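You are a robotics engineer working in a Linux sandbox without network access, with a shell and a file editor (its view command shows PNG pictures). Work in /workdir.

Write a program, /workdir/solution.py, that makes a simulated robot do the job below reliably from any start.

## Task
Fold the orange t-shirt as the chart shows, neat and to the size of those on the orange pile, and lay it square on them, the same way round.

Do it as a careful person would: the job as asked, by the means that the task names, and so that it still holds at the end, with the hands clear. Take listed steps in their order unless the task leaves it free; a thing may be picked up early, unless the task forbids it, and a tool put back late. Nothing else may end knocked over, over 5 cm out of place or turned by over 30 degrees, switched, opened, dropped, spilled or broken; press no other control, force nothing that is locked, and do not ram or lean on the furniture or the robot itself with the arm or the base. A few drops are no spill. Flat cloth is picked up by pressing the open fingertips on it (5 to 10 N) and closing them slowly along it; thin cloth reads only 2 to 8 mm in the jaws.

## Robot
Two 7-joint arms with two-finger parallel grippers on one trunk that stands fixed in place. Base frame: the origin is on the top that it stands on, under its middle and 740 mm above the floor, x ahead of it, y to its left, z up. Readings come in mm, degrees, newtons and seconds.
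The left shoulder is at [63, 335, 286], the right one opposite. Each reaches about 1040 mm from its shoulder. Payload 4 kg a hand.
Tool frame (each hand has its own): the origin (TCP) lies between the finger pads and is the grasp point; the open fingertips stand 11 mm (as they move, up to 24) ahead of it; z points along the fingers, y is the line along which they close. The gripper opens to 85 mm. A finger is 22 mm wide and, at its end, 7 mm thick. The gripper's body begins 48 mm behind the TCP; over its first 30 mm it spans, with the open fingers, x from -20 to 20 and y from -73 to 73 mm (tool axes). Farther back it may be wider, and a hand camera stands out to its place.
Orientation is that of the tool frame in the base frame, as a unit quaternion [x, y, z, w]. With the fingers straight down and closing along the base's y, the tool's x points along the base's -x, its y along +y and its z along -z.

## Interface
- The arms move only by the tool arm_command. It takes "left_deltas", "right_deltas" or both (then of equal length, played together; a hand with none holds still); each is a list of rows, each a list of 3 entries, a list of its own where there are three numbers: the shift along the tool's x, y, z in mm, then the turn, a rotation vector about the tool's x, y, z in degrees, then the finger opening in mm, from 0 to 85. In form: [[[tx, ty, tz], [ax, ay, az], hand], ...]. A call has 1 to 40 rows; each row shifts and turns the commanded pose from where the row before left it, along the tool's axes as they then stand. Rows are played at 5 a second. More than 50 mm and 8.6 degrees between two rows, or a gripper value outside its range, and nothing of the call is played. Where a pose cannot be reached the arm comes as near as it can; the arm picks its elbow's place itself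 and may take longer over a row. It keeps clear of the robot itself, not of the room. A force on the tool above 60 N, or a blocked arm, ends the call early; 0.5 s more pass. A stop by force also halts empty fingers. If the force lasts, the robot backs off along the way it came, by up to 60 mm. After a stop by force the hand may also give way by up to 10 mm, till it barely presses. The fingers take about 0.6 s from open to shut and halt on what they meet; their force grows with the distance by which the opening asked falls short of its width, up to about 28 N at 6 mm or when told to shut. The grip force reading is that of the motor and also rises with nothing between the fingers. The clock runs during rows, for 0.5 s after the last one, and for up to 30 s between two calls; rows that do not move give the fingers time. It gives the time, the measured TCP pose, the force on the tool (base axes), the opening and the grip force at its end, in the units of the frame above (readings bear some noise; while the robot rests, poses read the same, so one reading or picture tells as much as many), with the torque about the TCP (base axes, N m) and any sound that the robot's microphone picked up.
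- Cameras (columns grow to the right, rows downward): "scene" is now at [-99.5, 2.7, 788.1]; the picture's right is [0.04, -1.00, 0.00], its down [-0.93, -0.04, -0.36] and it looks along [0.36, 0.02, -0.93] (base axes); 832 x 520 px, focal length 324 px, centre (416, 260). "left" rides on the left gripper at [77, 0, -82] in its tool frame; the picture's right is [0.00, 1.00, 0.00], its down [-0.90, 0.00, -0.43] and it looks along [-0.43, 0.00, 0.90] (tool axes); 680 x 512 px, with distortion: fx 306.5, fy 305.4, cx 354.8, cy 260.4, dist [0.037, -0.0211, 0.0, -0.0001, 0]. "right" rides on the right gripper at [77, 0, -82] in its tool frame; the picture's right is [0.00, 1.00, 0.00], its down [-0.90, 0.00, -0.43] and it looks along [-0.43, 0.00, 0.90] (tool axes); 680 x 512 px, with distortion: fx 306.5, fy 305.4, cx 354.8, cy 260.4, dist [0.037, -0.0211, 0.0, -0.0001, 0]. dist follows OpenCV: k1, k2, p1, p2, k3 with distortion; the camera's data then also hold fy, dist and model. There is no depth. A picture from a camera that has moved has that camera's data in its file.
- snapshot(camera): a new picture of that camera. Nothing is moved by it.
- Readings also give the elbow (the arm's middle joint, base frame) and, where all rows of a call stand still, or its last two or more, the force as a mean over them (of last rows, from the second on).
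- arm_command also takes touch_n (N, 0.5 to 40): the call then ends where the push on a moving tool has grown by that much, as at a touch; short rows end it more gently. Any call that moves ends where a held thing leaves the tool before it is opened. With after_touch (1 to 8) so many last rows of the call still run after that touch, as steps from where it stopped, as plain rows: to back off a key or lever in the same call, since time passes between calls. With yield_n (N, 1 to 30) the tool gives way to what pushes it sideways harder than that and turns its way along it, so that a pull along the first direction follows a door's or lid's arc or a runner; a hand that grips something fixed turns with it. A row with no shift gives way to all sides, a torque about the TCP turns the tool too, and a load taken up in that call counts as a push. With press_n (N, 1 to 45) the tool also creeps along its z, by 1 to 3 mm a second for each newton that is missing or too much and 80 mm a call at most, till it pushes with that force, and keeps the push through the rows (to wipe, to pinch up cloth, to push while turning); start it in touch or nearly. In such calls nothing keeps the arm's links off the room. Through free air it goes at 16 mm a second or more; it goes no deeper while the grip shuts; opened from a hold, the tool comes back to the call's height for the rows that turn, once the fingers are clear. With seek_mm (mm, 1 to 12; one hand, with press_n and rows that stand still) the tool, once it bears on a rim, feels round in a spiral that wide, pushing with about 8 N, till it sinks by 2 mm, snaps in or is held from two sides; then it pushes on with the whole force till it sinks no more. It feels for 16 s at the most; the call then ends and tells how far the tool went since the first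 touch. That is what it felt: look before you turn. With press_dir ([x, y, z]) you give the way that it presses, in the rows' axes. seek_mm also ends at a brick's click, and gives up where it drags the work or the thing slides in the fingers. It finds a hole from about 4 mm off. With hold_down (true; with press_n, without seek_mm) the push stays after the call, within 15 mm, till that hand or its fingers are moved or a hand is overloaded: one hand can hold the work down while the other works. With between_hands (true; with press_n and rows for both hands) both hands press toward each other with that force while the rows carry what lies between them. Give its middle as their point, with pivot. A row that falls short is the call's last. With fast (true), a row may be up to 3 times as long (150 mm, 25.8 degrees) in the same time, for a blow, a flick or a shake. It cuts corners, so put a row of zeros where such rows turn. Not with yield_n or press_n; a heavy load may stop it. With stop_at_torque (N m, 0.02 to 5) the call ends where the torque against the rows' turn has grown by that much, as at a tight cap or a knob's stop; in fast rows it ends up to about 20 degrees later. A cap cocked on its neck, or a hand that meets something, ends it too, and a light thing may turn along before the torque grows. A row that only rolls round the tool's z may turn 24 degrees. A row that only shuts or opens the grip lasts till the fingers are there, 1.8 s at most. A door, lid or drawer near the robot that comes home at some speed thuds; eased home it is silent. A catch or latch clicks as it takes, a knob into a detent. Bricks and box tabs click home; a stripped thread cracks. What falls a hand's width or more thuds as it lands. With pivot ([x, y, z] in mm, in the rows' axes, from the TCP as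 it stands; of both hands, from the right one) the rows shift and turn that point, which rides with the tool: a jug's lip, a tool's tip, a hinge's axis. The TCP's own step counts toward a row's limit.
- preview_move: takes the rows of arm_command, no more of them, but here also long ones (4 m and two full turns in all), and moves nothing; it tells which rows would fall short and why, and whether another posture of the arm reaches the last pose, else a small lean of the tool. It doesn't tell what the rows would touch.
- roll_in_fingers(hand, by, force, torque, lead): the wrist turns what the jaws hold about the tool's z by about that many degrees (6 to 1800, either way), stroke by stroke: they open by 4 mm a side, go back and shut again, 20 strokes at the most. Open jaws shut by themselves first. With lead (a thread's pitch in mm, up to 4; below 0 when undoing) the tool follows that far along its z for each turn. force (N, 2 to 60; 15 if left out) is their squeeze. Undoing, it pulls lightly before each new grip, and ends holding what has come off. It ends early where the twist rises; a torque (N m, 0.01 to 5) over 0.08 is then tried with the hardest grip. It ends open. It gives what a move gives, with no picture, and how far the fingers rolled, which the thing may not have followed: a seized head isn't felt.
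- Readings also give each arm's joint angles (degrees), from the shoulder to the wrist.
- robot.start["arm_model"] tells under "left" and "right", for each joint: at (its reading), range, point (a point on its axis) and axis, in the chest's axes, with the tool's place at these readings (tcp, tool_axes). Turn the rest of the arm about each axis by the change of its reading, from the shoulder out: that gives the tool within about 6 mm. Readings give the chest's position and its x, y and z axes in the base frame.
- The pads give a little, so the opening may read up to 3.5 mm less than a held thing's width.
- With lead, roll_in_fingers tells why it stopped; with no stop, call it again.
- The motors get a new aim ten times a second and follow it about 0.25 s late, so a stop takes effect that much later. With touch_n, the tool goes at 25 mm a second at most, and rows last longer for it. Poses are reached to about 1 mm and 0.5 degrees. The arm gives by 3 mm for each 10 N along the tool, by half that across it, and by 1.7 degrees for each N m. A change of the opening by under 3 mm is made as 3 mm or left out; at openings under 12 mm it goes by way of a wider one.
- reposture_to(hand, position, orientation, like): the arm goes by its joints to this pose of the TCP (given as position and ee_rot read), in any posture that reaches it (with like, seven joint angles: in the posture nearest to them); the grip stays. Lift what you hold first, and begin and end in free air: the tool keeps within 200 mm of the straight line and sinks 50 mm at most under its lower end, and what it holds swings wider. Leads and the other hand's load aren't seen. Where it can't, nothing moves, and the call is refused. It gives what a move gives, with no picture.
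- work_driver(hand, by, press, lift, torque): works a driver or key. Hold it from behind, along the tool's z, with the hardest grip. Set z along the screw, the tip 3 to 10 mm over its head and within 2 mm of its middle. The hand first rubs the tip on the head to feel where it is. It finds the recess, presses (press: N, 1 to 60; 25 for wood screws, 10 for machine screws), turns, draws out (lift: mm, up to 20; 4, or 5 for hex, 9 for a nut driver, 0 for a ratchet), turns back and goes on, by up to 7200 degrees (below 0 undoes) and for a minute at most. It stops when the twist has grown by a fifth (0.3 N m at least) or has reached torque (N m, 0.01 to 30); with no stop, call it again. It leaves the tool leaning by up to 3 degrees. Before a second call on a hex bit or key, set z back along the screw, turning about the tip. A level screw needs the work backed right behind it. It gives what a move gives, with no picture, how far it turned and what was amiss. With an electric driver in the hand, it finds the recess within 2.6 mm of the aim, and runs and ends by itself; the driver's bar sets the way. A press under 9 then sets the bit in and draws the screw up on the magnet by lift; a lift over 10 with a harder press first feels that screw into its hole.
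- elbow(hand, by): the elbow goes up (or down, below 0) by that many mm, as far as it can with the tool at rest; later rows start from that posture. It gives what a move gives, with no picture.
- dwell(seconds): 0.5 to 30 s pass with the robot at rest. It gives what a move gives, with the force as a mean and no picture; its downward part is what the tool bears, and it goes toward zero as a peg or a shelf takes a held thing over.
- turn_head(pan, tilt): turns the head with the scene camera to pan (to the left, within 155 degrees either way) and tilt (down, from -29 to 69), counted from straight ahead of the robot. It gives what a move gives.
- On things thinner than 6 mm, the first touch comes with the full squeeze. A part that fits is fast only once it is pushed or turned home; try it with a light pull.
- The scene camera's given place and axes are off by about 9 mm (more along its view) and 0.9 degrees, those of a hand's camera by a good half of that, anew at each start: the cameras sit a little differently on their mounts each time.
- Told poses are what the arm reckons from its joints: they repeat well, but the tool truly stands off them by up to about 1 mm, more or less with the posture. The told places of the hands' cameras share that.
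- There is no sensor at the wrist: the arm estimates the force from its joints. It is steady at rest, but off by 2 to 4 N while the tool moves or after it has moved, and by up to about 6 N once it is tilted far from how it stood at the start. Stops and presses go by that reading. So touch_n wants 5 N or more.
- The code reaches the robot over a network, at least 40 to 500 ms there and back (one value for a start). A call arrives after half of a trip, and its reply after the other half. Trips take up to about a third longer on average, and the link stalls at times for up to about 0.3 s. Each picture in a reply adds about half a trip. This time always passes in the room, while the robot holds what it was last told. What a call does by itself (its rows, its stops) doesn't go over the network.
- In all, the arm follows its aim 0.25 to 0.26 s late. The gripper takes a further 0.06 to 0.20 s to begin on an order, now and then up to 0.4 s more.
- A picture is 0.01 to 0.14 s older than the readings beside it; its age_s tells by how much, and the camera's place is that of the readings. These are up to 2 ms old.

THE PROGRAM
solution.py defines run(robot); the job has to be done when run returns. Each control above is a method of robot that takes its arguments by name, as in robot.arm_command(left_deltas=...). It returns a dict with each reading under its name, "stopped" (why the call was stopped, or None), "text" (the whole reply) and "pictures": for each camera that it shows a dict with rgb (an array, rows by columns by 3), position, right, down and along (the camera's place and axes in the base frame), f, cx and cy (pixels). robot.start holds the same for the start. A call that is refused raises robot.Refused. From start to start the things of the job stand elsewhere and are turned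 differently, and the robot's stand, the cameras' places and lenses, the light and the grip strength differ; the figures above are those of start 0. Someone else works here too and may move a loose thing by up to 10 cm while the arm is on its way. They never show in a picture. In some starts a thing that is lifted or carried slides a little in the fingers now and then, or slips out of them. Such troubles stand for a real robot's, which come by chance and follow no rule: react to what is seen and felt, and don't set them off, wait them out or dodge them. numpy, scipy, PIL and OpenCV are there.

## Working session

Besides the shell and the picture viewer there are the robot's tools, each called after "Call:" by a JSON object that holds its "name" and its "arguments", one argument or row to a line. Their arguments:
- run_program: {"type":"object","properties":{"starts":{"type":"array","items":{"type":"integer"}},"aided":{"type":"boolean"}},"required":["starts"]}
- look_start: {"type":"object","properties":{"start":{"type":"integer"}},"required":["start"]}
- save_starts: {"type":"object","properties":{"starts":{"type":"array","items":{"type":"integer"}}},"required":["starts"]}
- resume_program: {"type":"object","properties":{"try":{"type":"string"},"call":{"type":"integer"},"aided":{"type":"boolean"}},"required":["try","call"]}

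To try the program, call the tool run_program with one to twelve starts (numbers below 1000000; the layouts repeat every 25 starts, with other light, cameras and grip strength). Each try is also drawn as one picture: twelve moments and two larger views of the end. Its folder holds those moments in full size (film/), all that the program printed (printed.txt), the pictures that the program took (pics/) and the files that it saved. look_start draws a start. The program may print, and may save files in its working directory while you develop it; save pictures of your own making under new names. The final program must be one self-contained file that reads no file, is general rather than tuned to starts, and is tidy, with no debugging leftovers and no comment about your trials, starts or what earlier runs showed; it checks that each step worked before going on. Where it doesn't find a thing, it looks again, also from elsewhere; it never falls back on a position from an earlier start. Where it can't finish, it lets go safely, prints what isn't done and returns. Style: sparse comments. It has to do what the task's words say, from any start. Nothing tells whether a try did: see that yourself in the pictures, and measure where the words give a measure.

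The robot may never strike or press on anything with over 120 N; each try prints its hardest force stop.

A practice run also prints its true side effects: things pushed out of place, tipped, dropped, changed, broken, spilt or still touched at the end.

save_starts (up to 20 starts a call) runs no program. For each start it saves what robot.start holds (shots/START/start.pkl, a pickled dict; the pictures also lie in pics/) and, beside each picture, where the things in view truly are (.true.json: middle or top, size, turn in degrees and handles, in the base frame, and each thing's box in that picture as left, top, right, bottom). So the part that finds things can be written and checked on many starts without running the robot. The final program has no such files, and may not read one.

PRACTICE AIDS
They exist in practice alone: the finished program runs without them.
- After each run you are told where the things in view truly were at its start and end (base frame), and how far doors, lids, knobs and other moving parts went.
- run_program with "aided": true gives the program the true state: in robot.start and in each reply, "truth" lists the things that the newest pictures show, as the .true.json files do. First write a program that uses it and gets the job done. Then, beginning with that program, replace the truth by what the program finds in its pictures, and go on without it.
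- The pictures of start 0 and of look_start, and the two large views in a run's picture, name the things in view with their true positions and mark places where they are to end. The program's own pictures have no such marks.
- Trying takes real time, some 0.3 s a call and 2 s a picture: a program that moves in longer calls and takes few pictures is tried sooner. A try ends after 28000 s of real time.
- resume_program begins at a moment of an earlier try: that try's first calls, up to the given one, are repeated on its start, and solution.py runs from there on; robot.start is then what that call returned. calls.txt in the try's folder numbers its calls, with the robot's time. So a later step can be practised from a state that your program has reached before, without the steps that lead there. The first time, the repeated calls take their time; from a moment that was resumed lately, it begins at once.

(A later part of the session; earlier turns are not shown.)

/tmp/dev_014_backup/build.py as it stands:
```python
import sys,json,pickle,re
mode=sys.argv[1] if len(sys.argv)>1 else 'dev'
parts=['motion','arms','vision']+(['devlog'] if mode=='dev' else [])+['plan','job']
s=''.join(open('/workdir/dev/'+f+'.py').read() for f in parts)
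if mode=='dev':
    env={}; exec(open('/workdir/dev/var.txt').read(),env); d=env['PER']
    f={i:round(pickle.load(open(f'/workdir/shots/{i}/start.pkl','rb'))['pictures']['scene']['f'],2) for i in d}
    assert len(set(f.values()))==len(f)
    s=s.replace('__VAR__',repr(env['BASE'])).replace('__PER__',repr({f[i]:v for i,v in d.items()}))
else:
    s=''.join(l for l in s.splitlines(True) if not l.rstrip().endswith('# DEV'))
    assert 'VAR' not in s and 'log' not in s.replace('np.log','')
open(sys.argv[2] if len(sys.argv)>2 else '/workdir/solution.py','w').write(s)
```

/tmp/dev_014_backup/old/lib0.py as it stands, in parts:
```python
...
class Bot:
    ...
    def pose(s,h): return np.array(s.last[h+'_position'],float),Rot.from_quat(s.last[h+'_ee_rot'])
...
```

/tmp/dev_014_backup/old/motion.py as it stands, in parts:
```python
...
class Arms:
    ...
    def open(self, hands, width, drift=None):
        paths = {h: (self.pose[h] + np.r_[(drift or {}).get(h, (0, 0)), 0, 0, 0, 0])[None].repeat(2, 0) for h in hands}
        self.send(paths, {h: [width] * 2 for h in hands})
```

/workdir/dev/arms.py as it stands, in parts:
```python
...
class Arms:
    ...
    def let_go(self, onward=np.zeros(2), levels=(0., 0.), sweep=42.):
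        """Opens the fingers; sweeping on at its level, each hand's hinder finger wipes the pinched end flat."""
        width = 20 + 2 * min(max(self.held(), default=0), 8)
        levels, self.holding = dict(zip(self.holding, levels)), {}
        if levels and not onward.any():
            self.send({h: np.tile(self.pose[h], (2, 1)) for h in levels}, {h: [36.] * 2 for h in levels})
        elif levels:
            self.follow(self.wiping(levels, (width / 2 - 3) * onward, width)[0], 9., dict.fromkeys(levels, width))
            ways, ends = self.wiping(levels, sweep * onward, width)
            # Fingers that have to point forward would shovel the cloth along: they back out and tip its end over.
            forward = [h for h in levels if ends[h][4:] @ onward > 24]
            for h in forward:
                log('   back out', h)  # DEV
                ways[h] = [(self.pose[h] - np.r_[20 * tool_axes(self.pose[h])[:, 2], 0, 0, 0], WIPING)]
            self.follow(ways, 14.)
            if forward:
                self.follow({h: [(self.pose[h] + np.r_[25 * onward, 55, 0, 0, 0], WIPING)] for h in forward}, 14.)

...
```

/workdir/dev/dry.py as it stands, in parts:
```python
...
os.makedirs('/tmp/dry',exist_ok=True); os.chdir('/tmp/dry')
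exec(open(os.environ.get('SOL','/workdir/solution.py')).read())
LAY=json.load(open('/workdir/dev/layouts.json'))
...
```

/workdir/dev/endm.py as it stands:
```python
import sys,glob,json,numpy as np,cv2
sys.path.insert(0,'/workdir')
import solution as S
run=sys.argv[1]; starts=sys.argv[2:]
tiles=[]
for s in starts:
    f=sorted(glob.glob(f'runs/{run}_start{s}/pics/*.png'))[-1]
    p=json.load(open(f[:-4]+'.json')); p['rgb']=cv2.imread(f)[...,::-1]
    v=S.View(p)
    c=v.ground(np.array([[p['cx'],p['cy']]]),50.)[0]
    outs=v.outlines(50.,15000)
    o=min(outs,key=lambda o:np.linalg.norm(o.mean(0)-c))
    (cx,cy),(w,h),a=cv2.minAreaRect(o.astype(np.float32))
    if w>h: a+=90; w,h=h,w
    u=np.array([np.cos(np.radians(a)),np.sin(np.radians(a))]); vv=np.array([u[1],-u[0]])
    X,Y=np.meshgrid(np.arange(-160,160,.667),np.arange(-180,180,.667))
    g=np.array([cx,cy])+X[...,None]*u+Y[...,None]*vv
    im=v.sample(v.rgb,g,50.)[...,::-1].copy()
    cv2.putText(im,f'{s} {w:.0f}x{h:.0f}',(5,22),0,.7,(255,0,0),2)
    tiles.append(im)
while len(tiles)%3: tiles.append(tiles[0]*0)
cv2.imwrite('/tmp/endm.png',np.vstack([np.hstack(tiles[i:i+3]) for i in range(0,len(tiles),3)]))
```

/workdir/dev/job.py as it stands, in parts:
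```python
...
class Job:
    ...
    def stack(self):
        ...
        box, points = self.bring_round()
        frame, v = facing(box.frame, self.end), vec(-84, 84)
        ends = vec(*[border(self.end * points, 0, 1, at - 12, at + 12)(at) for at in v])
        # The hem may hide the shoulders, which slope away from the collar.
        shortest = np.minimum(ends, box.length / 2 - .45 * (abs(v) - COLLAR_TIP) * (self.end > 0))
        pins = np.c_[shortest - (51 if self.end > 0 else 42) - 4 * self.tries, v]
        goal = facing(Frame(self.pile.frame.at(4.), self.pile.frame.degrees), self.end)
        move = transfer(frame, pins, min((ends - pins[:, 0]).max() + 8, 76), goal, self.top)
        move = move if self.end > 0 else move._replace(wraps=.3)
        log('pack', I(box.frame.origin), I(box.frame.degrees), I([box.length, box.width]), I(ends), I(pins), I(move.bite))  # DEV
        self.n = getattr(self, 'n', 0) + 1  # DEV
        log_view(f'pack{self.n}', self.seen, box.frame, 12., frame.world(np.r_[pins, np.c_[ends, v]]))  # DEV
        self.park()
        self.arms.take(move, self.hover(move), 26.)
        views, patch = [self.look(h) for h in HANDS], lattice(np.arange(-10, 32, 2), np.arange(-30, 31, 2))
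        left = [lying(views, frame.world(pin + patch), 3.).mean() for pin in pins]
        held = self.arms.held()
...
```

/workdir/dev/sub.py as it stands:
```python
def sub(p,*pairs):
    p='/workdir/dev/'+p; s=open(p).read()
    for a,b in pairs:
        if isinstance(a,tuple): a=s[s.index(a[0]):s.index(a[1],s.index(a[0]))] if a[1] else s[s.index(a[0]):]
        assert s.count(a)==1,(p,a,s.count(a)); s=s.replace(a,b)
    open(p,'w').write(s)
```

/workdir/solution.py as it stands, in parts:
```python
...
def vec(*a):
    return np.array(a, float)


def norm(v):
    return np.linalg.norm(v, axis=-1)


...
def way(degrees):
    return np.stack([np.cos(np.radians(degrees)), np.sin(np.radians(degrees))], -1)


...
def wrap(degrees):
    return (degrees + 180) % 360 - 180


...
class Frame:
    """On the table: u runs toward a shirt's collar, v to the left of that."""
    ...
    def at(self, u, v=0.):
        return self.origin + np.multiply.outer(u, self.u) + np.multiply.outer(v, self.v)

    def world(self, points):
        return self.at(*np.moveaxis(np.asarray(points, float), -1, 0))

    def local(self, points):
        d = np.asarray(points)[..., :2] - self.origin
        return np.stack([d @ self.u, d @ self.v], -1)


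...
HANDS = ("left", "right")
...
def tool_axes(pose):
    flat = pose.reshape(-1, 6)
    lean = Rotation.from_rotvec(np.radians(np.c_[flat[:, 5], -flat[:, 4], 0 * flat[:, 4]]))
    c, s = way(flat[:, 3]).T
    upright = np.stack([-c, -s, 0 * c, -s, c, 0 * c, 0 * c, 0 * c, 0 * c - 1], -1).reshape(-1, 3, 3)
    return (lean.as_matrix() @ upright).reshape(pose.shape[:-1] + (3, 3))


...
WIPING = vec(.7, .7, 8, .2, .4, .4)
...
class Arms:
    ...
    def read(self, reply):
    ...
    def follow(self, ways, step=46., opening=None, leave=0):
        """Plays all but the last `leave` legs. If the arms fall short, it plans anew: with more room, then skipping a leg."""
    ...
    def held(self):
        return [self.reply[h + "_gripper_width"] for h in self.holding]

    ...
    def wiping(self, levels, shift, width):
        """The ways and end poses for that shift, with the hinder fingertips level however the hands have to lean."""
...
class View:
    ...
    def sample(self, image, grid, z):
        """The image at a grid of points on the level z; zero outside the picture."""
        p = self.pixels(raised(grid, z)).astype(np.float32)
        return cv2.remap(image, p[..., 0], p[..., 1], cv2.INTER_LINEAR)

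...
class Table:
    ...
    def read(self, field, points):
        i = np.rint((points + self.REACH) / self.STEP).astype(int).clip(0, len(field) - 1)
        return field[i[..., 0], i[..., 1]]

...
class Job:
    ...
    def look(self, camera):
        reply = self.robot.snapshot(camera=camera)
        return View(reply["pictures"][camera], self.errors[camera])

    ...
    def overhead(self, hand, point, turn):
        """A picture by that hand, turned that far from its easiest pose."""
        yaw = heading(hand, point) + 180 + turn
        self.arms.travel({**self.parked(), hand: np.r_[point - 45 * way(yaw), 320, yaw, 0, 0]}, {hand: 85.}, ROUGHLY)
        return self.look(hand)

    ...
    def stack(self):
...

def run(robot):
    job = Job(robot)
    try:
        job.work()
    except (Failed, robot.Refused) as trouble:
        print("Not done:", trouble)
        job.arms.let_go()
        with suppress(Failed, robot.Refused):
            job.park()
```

View /workdir/runs/034_start340/film.png

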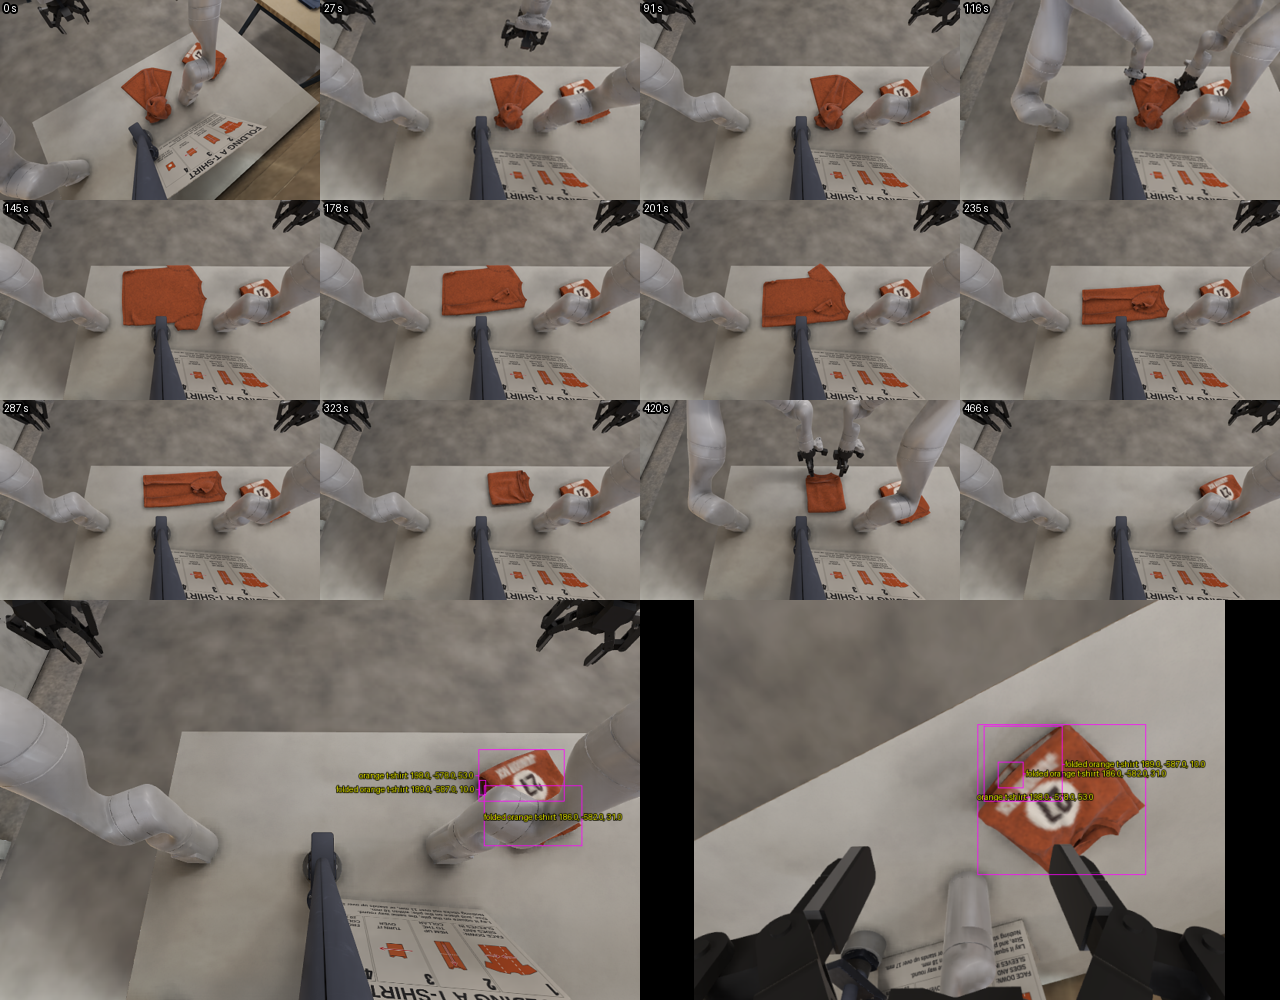

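```bash
cd /workdir; cat > dev/rel_tail.py <<'E'


def run(robot):
    job = Job(robot); arms = job.arms
    mid = (arms.pose['left'][:2] + arms.pose['right'][:2]) / 2
    piles = [Frame(vec(195, -582), -156.4), Frame(vec(120, -535), -151.4)]
    pile = min(piles, key=lambda p: norm(p.at(65.) - mid))
    onward = pile.u
    level = min(arms.pose[h][2] for h in HANDS) - 6
    def show(tag, hands=()):
        print(tag, {h: (np.round(pile.local(arms.pose[h][:2])).tolist(), round(arms.pose[h][2]), round(wrap(arms.pose[h][3] - pile.degrees)), np.round([arms.pose[h][4:] @ pile.u, arms.pose[h][4:] @ way(pile.degrees + 90)]).tolist(), arms.reply[h + '_gripper_width']) for h in HANDS})
        for h in hands:
            cv2.imwrite(f'o_{tag}_{h}.png', job.look(h).rgb[..., ::-1])
    far = max(HANDS, key=lambda h: arms.pose[h][4:] @ onward)
    self = arms
    self.holding = dict.fromkeys(HANDS)
    levels, sweep = dict.fromkeys(HANDS, level), 56.
    width = 20 + 2 * min(max(self.held(), default=0), 8)
    self.holding = {}
    show('a', [far])
    exec(VARIANT, globals(), locals())
    near = 'right' if far == 'left' else 'left'
    v = job.overhead(near, pile.origin, 0.)
    g = pile.world(np.stack(np.meshgrid(np.arange(-170, 170, .667), np.arange(160, -160, -.667)), -1))
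    cv2.imwrite('o_z.png', v.sample(v.rgb, g, 50.)[..., ::-1])
E
cat > dev/rel.sh <<'E'
cd /workdir
python3 - "$1" <<'P'
import sys
s=open('dev/old/final034.py').read()
s=s[:s.index('\n\ndef run(robot):')]+'\nVARIANT = '+repr(open(sys.argv[1]).read())+'\n'+open('dev/rel_tail.py').read().replace("exec(VARIANT, globals(), locals())","exec(VARIANT, {**globals(), **locals()})")
open('solution.py','w').write(s)
P
python3 -m py_compile solution.py
E
cat > dev/v1.py <<'E'
self.follow(self.wiping(levels, (width / 2 - 3) * onward, width)[0], 9., dict.fromkeys(levels, width))
show('b', [far])
ways, ends = self.wiping(levels, sweep * onward, width)
ways[far] = [(self.pose[far] - np.r_[12 * tool_axes(self.pose[far])[:, 2], 0, 0, 0], WIPING)]
self.follow(ways, 14.)
show('c', [far])
self.follow({far: [(self.pose[far] + np.r_[55 * onward, 8, 0, 0, 0], WIPING)]}, 14.)
show('d', [far])
E
bash dev/rel.sh dev/v1.py
```

```text
(no output)
```

Call:
{"name": "resume_program", "arguments": {
  "try": "034_start340",
  "call": 168
}}

```text
start 340: the program ran to its end; ended at 460 s after 11 calls; force stops 0; side effects: none; picture: runs/035_start340/film.png
truly, at the start (base frame, mm): orange t-shirt middle [148.0, -167.0, 23.0], its own corners (two of the hem, then the upper outer ends) [[335.0, -54.0, 2.0], [247.0, -370.0, 2.0], [44.0, -192.0, 1.0], [54.0, -109.0, 1.0]], the middle of its top edge [82.0, -181.0, 35.0], 38% lying open; folded orange t-shirt middle [187.0, -582.0, 31.0], turned 113.0 degrees; folded orange t-shirt middle [189.0, -587.0, 10.0], turned 110.0 degrees
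truly, at the end (base frame, mm): orange t-shirt middle [197.0, -579.0, 53.0], its own corners (two of the hem, then the upper outer ends) [[123.0, -672.0, 56.0], [77.0, -583.0, 57.0], [194.0, -635.0, 50.0], [166.0, -598.0, 51.0]], the middle of its top edge [95.0, -624.0, 55.0], 28% lying open; folded orange t-shirt middle [186.0, -582.0, 31.0], turned 113.0 degrees; folded orange t-shirt middle [189.0, -587.0, 10.0], turned 110.0 degrees
a {'left': ([66.0, -79.0], 63, -92, [25.0, 23.0], 7.6), 'right': ([77.0, 84.0], 58, -92, [-18.0, 2.0], 4.9)}
b {'left': ([81.0, -79.0], 67, -92, [28.0, 23.0], 35.6), 'right': ([92.0, 84.0], 49, -92, [-17.0, 2.0], 35.3)}
c {'left': ([75.0, -84.0], 75, -92, [28.0, 22.0], 35.6), 'right': ([148.0, 83.0], 49, -92, [-17.0, 2.0], 34.7)}
d {'left': ([129.0, -83.0], 85, -92, [39.0, 22.0], 35.6), 'right': ([148.0, 83.0], 49, -92, [-17.0, 2.0], 34.7)}
```

```bash
cd /workdir; d=$(ls -d runs/035*); echo $d; ls $d; cat > dev/relm.py <<'E'
import sys,glob,cv2,numpy as np
rows=[]
for d in sys.argv[1:]:
    ims=[cv2.imread(f) for f in sorted(glob.glob(d+'/o_*.png'))]
    ims=[cv2.resize(i,(int(i.shape[1]*400/i.shape[0]),400)) for i in ims]
    for k in range(0,len(ims),3): rows.append(np.hstack(ims[k:k+3]))
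w=max(r.shape[1] for r in rows)
cv2.imwrite('/tmp/rel.png',np.vstack([np.pad(r,((0,0),(0,w-r.shape[1]),(0,0))) for r in rows]))
E
python3 dev/relm.py $d
```

```text
runs/035_start340
calls.txt
film
film.png
o_a_left.png
o_b_left.png
o_c_left.png
o_d_left.png
o_z.png
pics
printed.txt
solution.py
```

View /tmp/rel.png

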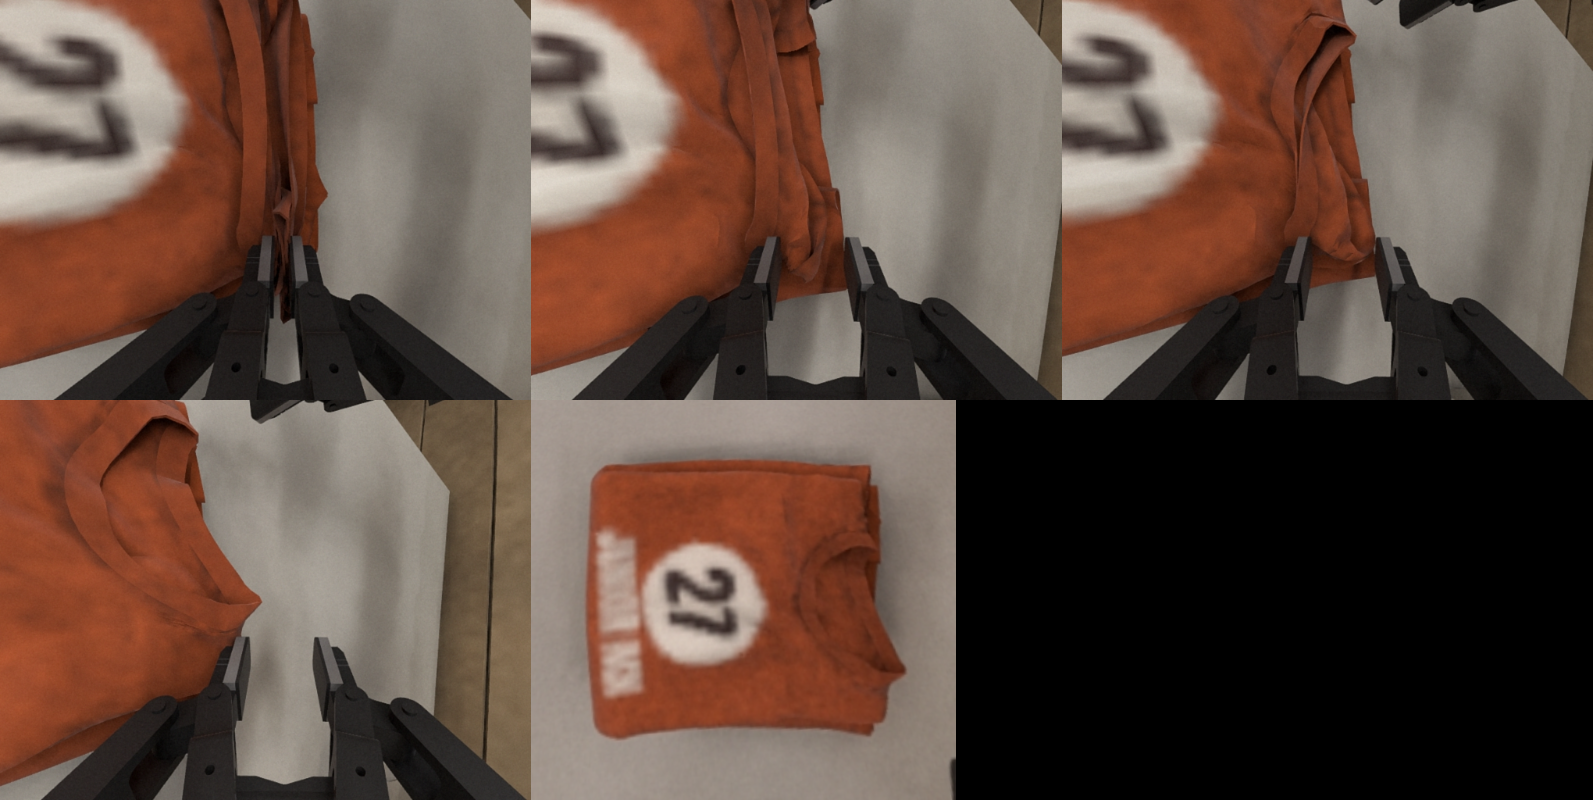

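```bash
cd /workdir; python3 - <<'E'
exec(open('/workdir/dev/sub.py').read())
sub('arms.py',("np.r_[20 * tool_axes(self.pose[h])[:, 2], 0, 0, 0]","np.r_[13 * tool_axes(self.pose[h])[:, 2], 0, 0, 0]"),
 ("np.r_[25 * onward, 55, 0, 0, 0]","np.r_[50 * onward, 10, 0, 0, 0]"),
 ("they back out and tip its end over.","they back out a little and sweep above it."))
sub('job.py',("wraps=.3","wraps=.15"))
E
python3 dev/build.py final; python3 -m py_compile solution.py; diff dev/old/final034.py solution.py; cp solution.py dev/old/final036.py
```

```text
575c575
<             # Fingers that have to point forward would shovel the cloth along: they back out and tip its end over.
---
>             # Fingers that have to point forward would shovel the cloth along: they back out a little and sweep above it.
578c578
<                 ways[h] = [(self.pose[h] - np.r_[20 * tool_axes(self.pose[h])[:, 2], 0, 0, 0], WIPING)]
---
>                 ways[h] = [(self.pose[h] - np.r_[13 * tool_axes(self.pose[h])[:, 2], 0, 0, 0], WIPING)]
581c581
<                 self.follow({h: [(self.pose[h] + np.r_[25 * onward, 55, 0, 0, 0], WIPING)] for h in forward}, 14.)
---
>                 self.follow({h: [(self.pose[h] + np.r_[50 * onward, 10, 0, 0, 0], WIPING)] for h in forward}, 14.)
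1437c1437
<         move = move if self.end > 0 else move._replace(wraps=.3)
---
>         move = move if self.end > 0 else move._replace(wraps=.15)
```

Call:
{"name": "run_program", "arguments": {
  "starts": [415,411,413,422,401,408,412,417]
}}

```text
start 415: the program ran to its end; ended at 511 s after 178 calls; force stops 0; side effects: none; picture: runs/036_start415/film.png
truly, at the start (base frame, mm): orange t-shirt middle [148.0, -167.0, 23.0], its own corners (two of the hem, then the upper outer ends) [[335.0, -54.0, 2.0], [247.0, -370.0, 2.0], [44.0, -192.0, 1.0], [54.0, -109.0, 1.0]], the middle of its top edge [82.0, -181.0, 35.0], 38% lying open; folded orange t-shirt middle [187.0, -582.0, 31.0], turned 113.0 degrees; folded orange t-shirt middle [189.0, -587.0, 10.0], turned 110.0 degrees
truly, at the end (base frame, mm): orange t-shirt middle [200.0, -578.0, 53.0], its own corners (two of the hem, then the upper outer ends) [[108.0, -668.0, 53.0], [86.0, -563.0, 55.0], [205.0, -636.0, 51.0], [182.0, -584.0, 56.0]], the middle of its top edge [86.0, -613.0, 49.0], 28% lying open; folded orange t-shirt middle [186.0, -582.0, 31.0], turned 113.0 degrees; folded orange t-shirt middle [189.0, -587.0, 10.0], turned 110.0 degrees

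start 411: the program ran to its end; ended at 483 s after 194 calls; force stops 0; side effects: none; picture: runs/036_start411/film.png
truly, at the start (base frame, mm): orange t-shirt middle [96.0, -185.0, 23.0], its own corners (two of the hem, then the upper outer ends) [[229.0, -12.0, 2.0], [262.0, -339.0, 2.0], [9.0, -247.0, 1.0], [-12.0, -165.0, 1.0]], the middle of its top edge [40.0, -222.0, 35.0], 38% lying open; folded orange t-shirt middle [119.0, -541.0, 31.0], turned 118.0 degrees; folded orange t-shirt middle [122.0, -543.0, 10.0], turned 115.0 degrees
truly, at the end (base frame, mm): orange t-shirt middle [122.0, -535.0, 52.0], its own corners (two of the hem, then the upper outer ends) [[44.0, -617.0, 56.0], [0.0, -558.0, 57.0], [129.0, -569.0, 47.0], [93.0, -502.0, 57.0]], the middle of its top edge [29.0, -572.0, 55.0], 28% lying open; folded orange t-shirt middle [119.0, -541.0, 31.0], turned 118.0 degrees; folded orange t-shirt middle [122.0, -543.0, 10.0], turned 115.0 degrees

start 413: the program ran to its end; ended at 482 s after 183 calls; force stops 0; side effects: none; picture: runs/036_start413/film.png
truly, at the start (base frame, mm): orange t-shirt middle [163.0, -154.0, 23.0], its own corners (two of the hem, then the upper outer ends) [[293.0, 21.0, 2.0], [332.0, -305.0, 2.0], [77.0, -217.0, 1.0], [55.0, -136.0, 1.0]], the middle of its top edge [108.0, -192.0, 35.0], 38% lying open; folded orange t-shirt middle [215.0, -557.0, 31.0], turned 109.0 degrees; folded orange t-shirt middle [217.0, -565.0, 10.0], turned 106.0 degrees
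truly, at the end (base frame, mm): orange t-shirt middle [225.0, -550.0, 52.0], its own corners (two of the hem, then the upper outer ends) [[136.0, -622.0, 52.0], [101.0, -548.0, 52.0], [220.0, -614.0, 51.0], [192.0, -571.0, 50.0]], the middle of its top edge [111.0, -589.0, 51.0], 28% lying open; folded orange t-shirt middle [215.0, -557.0, 31.0], turned 109.0 degrees; folded orange t-shirt middle [217.0, -565.0, 10.0], turned 106.0 degrees

start 422: the program ran to its end; ended at 473 s after 178 calls; force stops 0; side effects: none; picture: runs/036_start422/film.png
truly, at the start (base frame, mm): orange t-shirt middle [172.0, -201.0, 23.0], its own corners (two of the hem, then the upper outer ends) [[354.0, -80.0, 2.0], [280.0, -399.0, 2.0], [70.0, -231.0, 1.0], [76.0, -147.0, 1.0]], the middle of its top edge [107.0, -218.0, 35.0], 37% lying open; folded orange t-shirt middle [212.0, -612.0, 31.0], turned 108.0 degrees; folded orange t-shirt middle [214.0, -621.0, 10.0], turned 105.0 degrees
truly, at the end (base frame, mm): orange t-shirt middle [218.0, -612.0, 54.0], its own corners (two of the hem, then the upper outer ends) [[127.0, -669.0, 52.0], [89.0, -584.0, 52.0], [204.0, -668.0, 51.0], [183.0, -636.0, 58.0]], the middle of its top edge [109.0, -651.0, 48.0], 27% lying open; folded orange t-shirt middle [212.0, -612.0, 31.0], turned 108.0 degrees; folded orange t-shirt middle [214.0, -621.0, 10.0], turned 105.0 degrees

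start 401: the program ran to its end; ended at 414 s after 169 calls; force stops 0; side effects: none; picture: runs/036_start401/film.png
truly, at the start (base frame, mm): orange t-shirt middle [284.0, -190.0, 23.0], its own corners (two of the hem, then the upper outer ends) [[253.0, 26.0, 2.0], [509.0, -178.0, 2.0], [267.0, -296.0, 1.0], [194.0, -254.0, 1.0]], the middle of its top edge [271.0, -256.0, 34.0], 38% lying open; folded orange t-shirt middle [573.0, -408.0, 31.0], turned 156.0 degrees; folded orange t-shirt middle [579.0, -411.0, 10.0], turned 153.0 degrees; folding chart middle [47.0, -558.0, 133.0], turned 138.0 degrees
truly, at the end (base frame, mm): orange t-shirt middle [564.0, -400.0, 54.0], its own corners (two of the hem, then the upper outer ends) [[570.0, -509.0, 62.0], [487.0, -489.0, 59.0], [562.0, -402.0, 56.0], [548.0, -419.0, 47.0]], the middle of its top edge [533.0, -495.0, 58.0], 27% lying open; folded orange t-shirt middle [573.0, -408.0, 31.0], turned 156.0 degrees; folded orange t-shirt middle [579.0, -411.0, 10.0], turned 153.0 degrees; folding chart middle [47.0, -558.0, 133.0], turned 138.0 degrees

start 408: the program ran to its end; ended at 435 s after 161 calls; force stops 0; side effects: none; picture: runs/036_start408/film.png
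truly, at the start (base frame, mm): orange t-shirt middle [333.0, -274.0, 23.0], its own corners (two of the hem, then the upper outer ends) [[307.0, -57.0, 2.0], [559.0, -266.0, 2.0], [314.0, -379.0, 1.0], [242.0, -335.0, 1.0]], the middle of its top edge [319.0, -340.0, 35.0], 38% lying open; folding chart middle [161.0, -632.0, 133.0], turned 144.0 degrees; folded orange t-shirt middle [589.0, -475.0, 31.0], turned 134.0 degrees; folded orange t-shirt middle [592.0, -475.0, 10.0], turned 131.0 degrees
truly, at the end (base frame, mm): orange t-shirt middle [596.0, -472.0, 53.0], its own corners (two of the hem, then the upper outer ends) [[548.0, -577.0, 49.0], [486.0, -512.0, 53.0], [595.0, -506.0, 51.0], [583.0, -453.0, 47.0]], the middle of its top edge [503.0, -548.0, 45.0], 28% lying open; folding chart middle [161.0, -632.0, 133.0], turned 144.0 degrees; folded orange t-shirt middle [589.0, -475.0, 31.0], turned 134.0 degrees; folded orange t-shirt middle [592.0, -475.0, 10.0], turned 131.0 degrees

start 412: the program ran to its end; ended at 470 s after 179 calls; force stops 0; side effects: none; picture: runs/036_start412/film.png
truly, at the start (base frame, mm): orange t-shirt middle [133.0, -163.0, 23.0], its own corners (two of the hem, then the upper outer ends) [[332.0, -71.0, 2.0], [209.0, -375.0, 2.0], [27.0, -176.0, 1.0], [47.0, -95.0, 1.0]], the middle of its top edge [66.0, -169.0, 35.0], 37% lying open; folded orange t-shirt middle [187.0, -602.0, 31.0], turned 74.0 degrees; folded orange t-shirt middle [189.0, -604.0, 10.0], turned 72.0 degrees
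truly, at the end (base frame, mm): orange t-shirt middle [189.0, -606.0, 52.0], its own corners (two of the hem, then the upper outer ends) [[77.0, -614.0, 51.0], [111.0, -513.0, 56.0], [155.0, -644.0, 52.0], [137.0, -609.0, 47.0]], the middle of its top edge [77.0, -556.0, 44.0], 29% lying open; folded orange t-shirt middle [187.0, -602.0, 31.0], turned 74.0 degrees; folded orange t-shirt middle [189.0, -604.0, 10.0], turned 72.0 degrees

start 417: the program ran to its end; ended at 446 s after 164 calls; force stops 0; side effects: none; picture: runs/036_start417/film.png
truly, at the start (base frame, mm): orange t-shirt middle [309.0, -244.0, 23.0], its own corners (two of the hem, then the upper outer ends) [[245.0, -35.0, 2.0], [530.0, -197.0, 2.0], [309.0, -351.0, 1.0], [230.0, -321.0, 1.0]], the middle of its top edge [307.0, -311.0, 35.0], 38% lying open; folded orange t-shirt middle [623.0, -531.0, 31.0], turned 141.0 degrees; folding chart middle [197.0, -613.0, 133.0], turned 133.0 degrees; folded orange t-shirt middle [628.0, -536.0, 10.0], turned 138.0 degrees
truly, at the end (base frame, mm): orange t-shirt middle [624.0, -530.0, 53.0], its own corners (two of the hem, then the upper outer ends) [[597.0, -638.0, 52.0], [525.0, -589.0, 60.0], [604.0, -558.0, 53.0], [590.0, -514.0, 51.0]], the middle of its top edge [550.0, -607.0, 68.0], 27% lying open; folding chart middle [197.0, -613.0, 133.0], turned 133.0 degrees; folded orange t-shirt middle [623.0, -531.0, 31.0], turned 141.0 degrees; folded orange t-shirt middle [628.0, -536.0, 10.0], turned 138.0 degrees
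```

```bash
cd /workdir; python3 dev/endm.py 036 415 411 413 422 401 408 412 417; cat runs/036_start*/printed.txt; cmp solution.py dev/old/final036.py && echo same
```

```text
same
```

View /tmp/endm.png

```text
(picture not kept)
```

```bash
cd /workdir; python3 - <<'E'
import glob,cv2,numpy as np
rows=[]
for s in (417,411,401):
    f=cv2.imread(f'runs/036_start{s}/film.png')[600:]
    rows.append(f)
cv2.imwrite('/tmp/three.png',np.vstack(rows))
E
cmp solution.py dev/old/final036.py && echo same
```

```text
same
```

View /tmp/three.png

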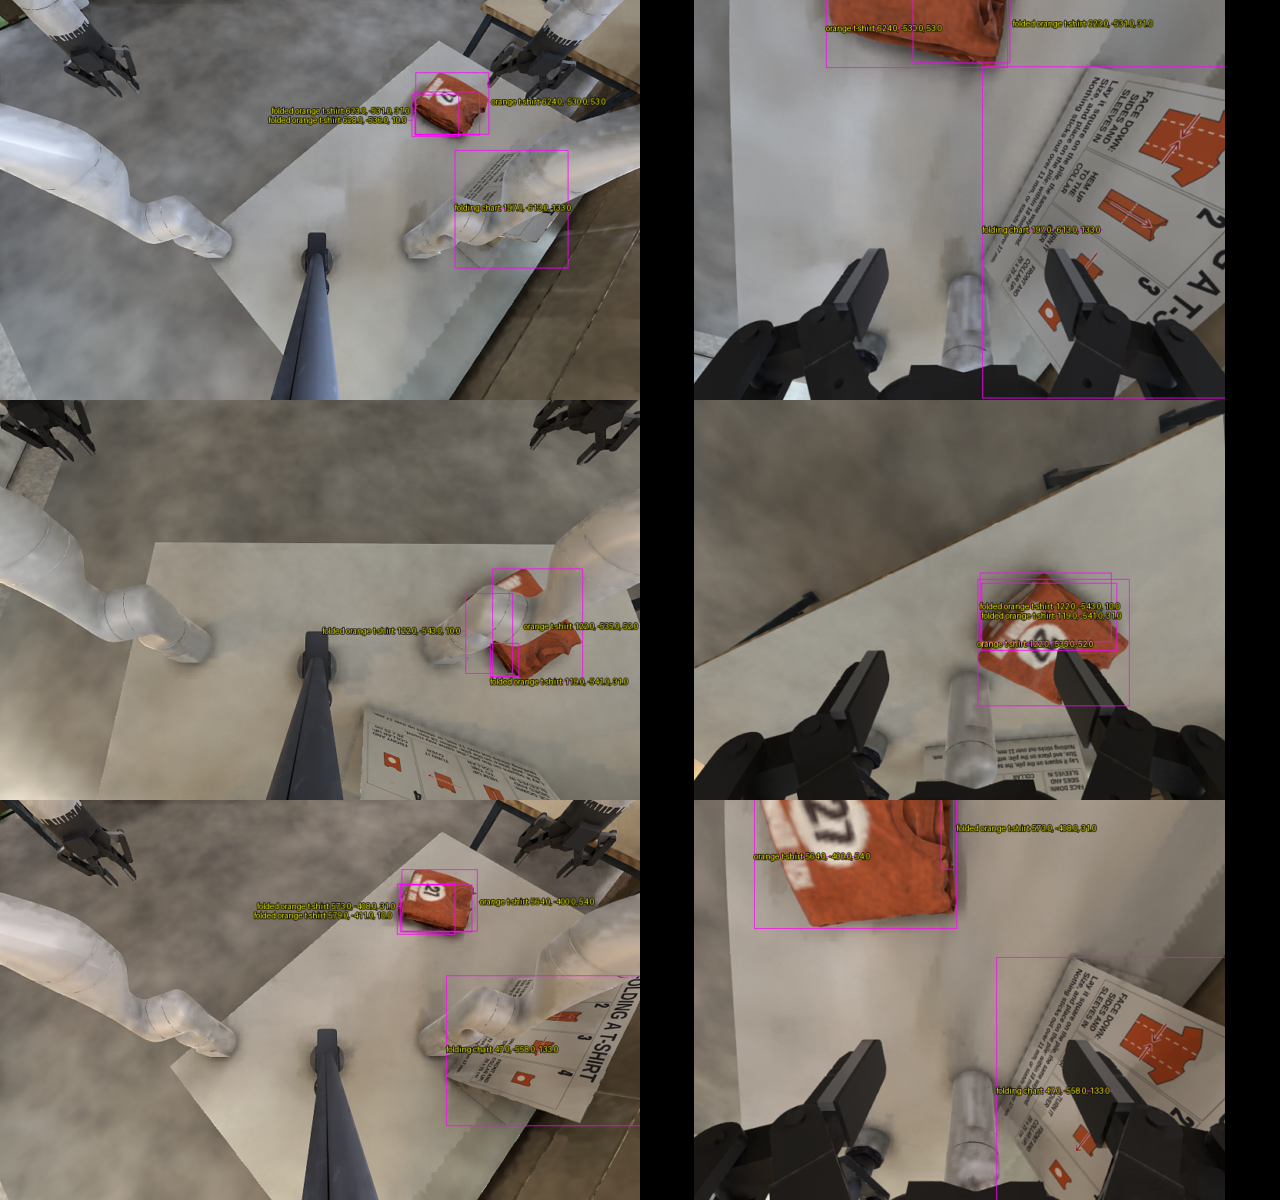

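Call:
{"name": "run_program", "arguments": {
  "starts": [405,404,419,424,406]
}}

```text
start 405: the program ran to its end; ended at 588 s after 203 calls; force stops 0; side effects: none; picture: runs/037_start405/film.png
truly, at the start (base frame, mm): orange t-shirt middle [245.0, 168.0, 23.0], its own corners (two of the hem, then the upper outer ends) [[174.0, -39.0, 2.0], [39.0, 260.0, 2.0], [308.0, 254.0, 1.0], [354.0, 183.0, 1.0]], the middle of its top edge [286.0, 221.0, 35.0], 38% lying open; folding chart middle [532.0, 75.0, 133.0], turned -70.0 degrees; folded orange t-shirt middle [152.0, 526.0, 31.0], turned -77.0 degrees; folded orange t-shirt middle [151.0, 535.0, 10.0], turned -80.0 degrees
truly, at the end (base frame, mm): orange t-shirt middle [144.0, 523.0, 54.0], its own corners (two of the hem, then the upper outer ends) [[213.0, 627.0, 48.0], [230.0, 492.0, 44.0], [193.0, 487.0, 63.0], [200.0, 568.0, 54.0]], the middle of its top edge [273.0, 549.0, 37.0], 30% lying open; folded orange t-shirt middle [152.0, 526.0, 31.0], turned -77.0 degrees; spray starch can middle [680.0, -400.0, 102.0], turned -114.0 degrees; folded orange t-shirt middle [151.0, 535.0, 10.0], turned -80.0 degrees

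start 404: the program ran to its end; ended at 510 s after 184 calls; force stops 0; side effects: none; picture: runs/037_start404/film.png
truly, at the start (base frame, mm): orange t-shirt middle [153.0, -183.0, 23.0], its own corners (two of the hem, then the upper outer ends) [[317.0, -39.0, 2.0], [286.0, -365.0, 2.0], [55.0, -226.0, 1.0], [50.0, -142.0, 1.0]], the middle of its top edge [90.0, -208.0, 35.0], 38% lying open; folded orange t-shirt middle [148.0, -612.0, 31.0], turned 115.0 degrees; folded orange t-shirt middle [151.0, -615.0, 10.0], turned 112.0 degrees
truly, at the end (base frame, mm): orange t-shirt middle [159.0, -611.0, 52.0], its own corners (two of the hem, then the upper outer ends) [[80.0, -692.0, 51.0], [39.0, -613.0, 57.0], [157.0, -658.0, 48.0], [134.0, -670.0, 50.0]], the middle of its top edge [43.0, -653.0, 47.0], 29% lying open; folded orange t-shirt middle [148.0, -612.0, 31.0], turned 115.0 degrees; folded orange t-shirt middle [151.0, -615.0, 10.0], turned 112.0 degrees

start 419: the program ran to its end; ended at 492 s after 186 calls; force stops 0; side effects: none; picture: runs/037_start419/film.png
truly, at the start (base frame, mm): orange t-shirt middle [70.0, -161.0, 23.0], its own corners (two of the hem, then the upper outer ends) [[234.0, -16.0, 2.0], [203.0, -343.0, 2.0], [-28.0, -204.0, 1.0], [-33.0, -120.0, 1.0]], the middle of its top edge [7.0, -186.0, 35.0], 38% lying open; folded orange t-shirt middle [149.0, -562.0, 31.0], turned 81.0 degrees; folded orange t-shirt middle [151.0, -558.0, 10.0], turned 78.0 degrees
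truly, at the end (base frame, mm): orange t-shirt middle [155.0, -564.0, 54.0], its own corners (two of the hem, then the upper outer ends) [[47.0, -584.0, 52.0], [53.0, -489.0, 63.0], [118.0, -609.0, 52.0], [132.0, -585.0, 50.0]], the middle of its top edge [39.0, -539.0, 54.0], 27% lying open; folded orange t-shirt middle [149.0, -562.0, 31.0], turned 81.0 degrees; folded orange t-shirt middle [151.0, -558.0, 10.0], turned 78.0 degrees

start 424: the program ran to its end; ended at 486 s after 167 calls; force stops 0; side effects: none; picture: runs/037_start424/film.png
truly, at the start (base frame, mm): orange t-shirt middle [305.0, -287.0, 23.0], its own corners (two of the hem, then the upper outer ends) [[338.0, -71.0, 2.0], [524.0, -341.0, 2.0], [257.0, -382.0, 1.0], [200.0, -321.0, 1.0]], the middle of its top edge [273.0, -346.0, 35.0], 37% lying open; folded orange t-shirt middle [661.0, -464.0, 31.0], turned 121.0 degrees; folded orange t-shirt middle [663.0, -463.0, 10.0], turned 119.0 degrees; folding chart middle [175.0, -644.0, 133.0], turned 129.0 degrees
truly, at the end (base frame, mm): orange t-shirt middle [666.0, -467.0, 53.0], its own corners (two of the hem, then the upper outer ends) [[594.0, -546.0, 63.0], [551.0, -481.0, 54.0], [619.0, -482.0, 50.0], [620.0, -430.0, 51.0]], the middle of its top edge [557.0, -521.0, 55.0], 28% lying open; folding chart middle [175.0, -644.0, 133.0], turned 129.0 degrees; folded orange t-shirt middle [661.0, -464.0, 31.0], turned 121.0 degrees; folded orange t-shirt middle [663.0, -463.0, 10.0], turned 119.0 degrees

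start 406: the program ran to its end; ended at 475 s after 186 calls; force stops 0; side effects: none; picture: runs/037_start406/film.png
truly, at the start (base frame, mm): orange t-shirt middle [180.0, -122.0, 23.0], its own corners (two of the hem, then the upper outer ends) [[208.0, 95.0, 2.0], [401.0, -171.0, 2.0], [135.0, -219.0, 1.0], [77.0, -159.0, 1.0]], the middle of its top edge [150.0, -182.0, 35.0], 38% lying open; folded orange t-shirt middle [439.0, -375.0, 31.0], turned 134.0 degrees; folded orange t-shirt middle [442.0, -374.0, 10.0], turned 131.0 degrees
truly, at the end (base frame, mm): orange t-shirt middle [446.0, -367.0, 54.0], its own corners (two of the hem, then the upper outer ends) [[398.0, -468.0, 51.0], [351.0, -417.0, 51.0], [382.0, -381.0, 51.0], [432.0, -374.0, 54.0]], the middle of its top edge [350.0, -435.0, 46.0], 27% lying open; folded orange t-shirt middle [439.0, -375.0, 31.0], turned 134.0 degrees; folded orange t-shirt middle [442.0, -374.0, 10.0], turned 131.0 degrees
```

```bash
cd /workdir; python3 dev/endm.py 037 405 404 419 424 406; grep -H . runs/037_start*/printed.txt; cmp solution.py dev/old/final036.py && echo same
```

```text
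same
```

View /tmp/endm.png

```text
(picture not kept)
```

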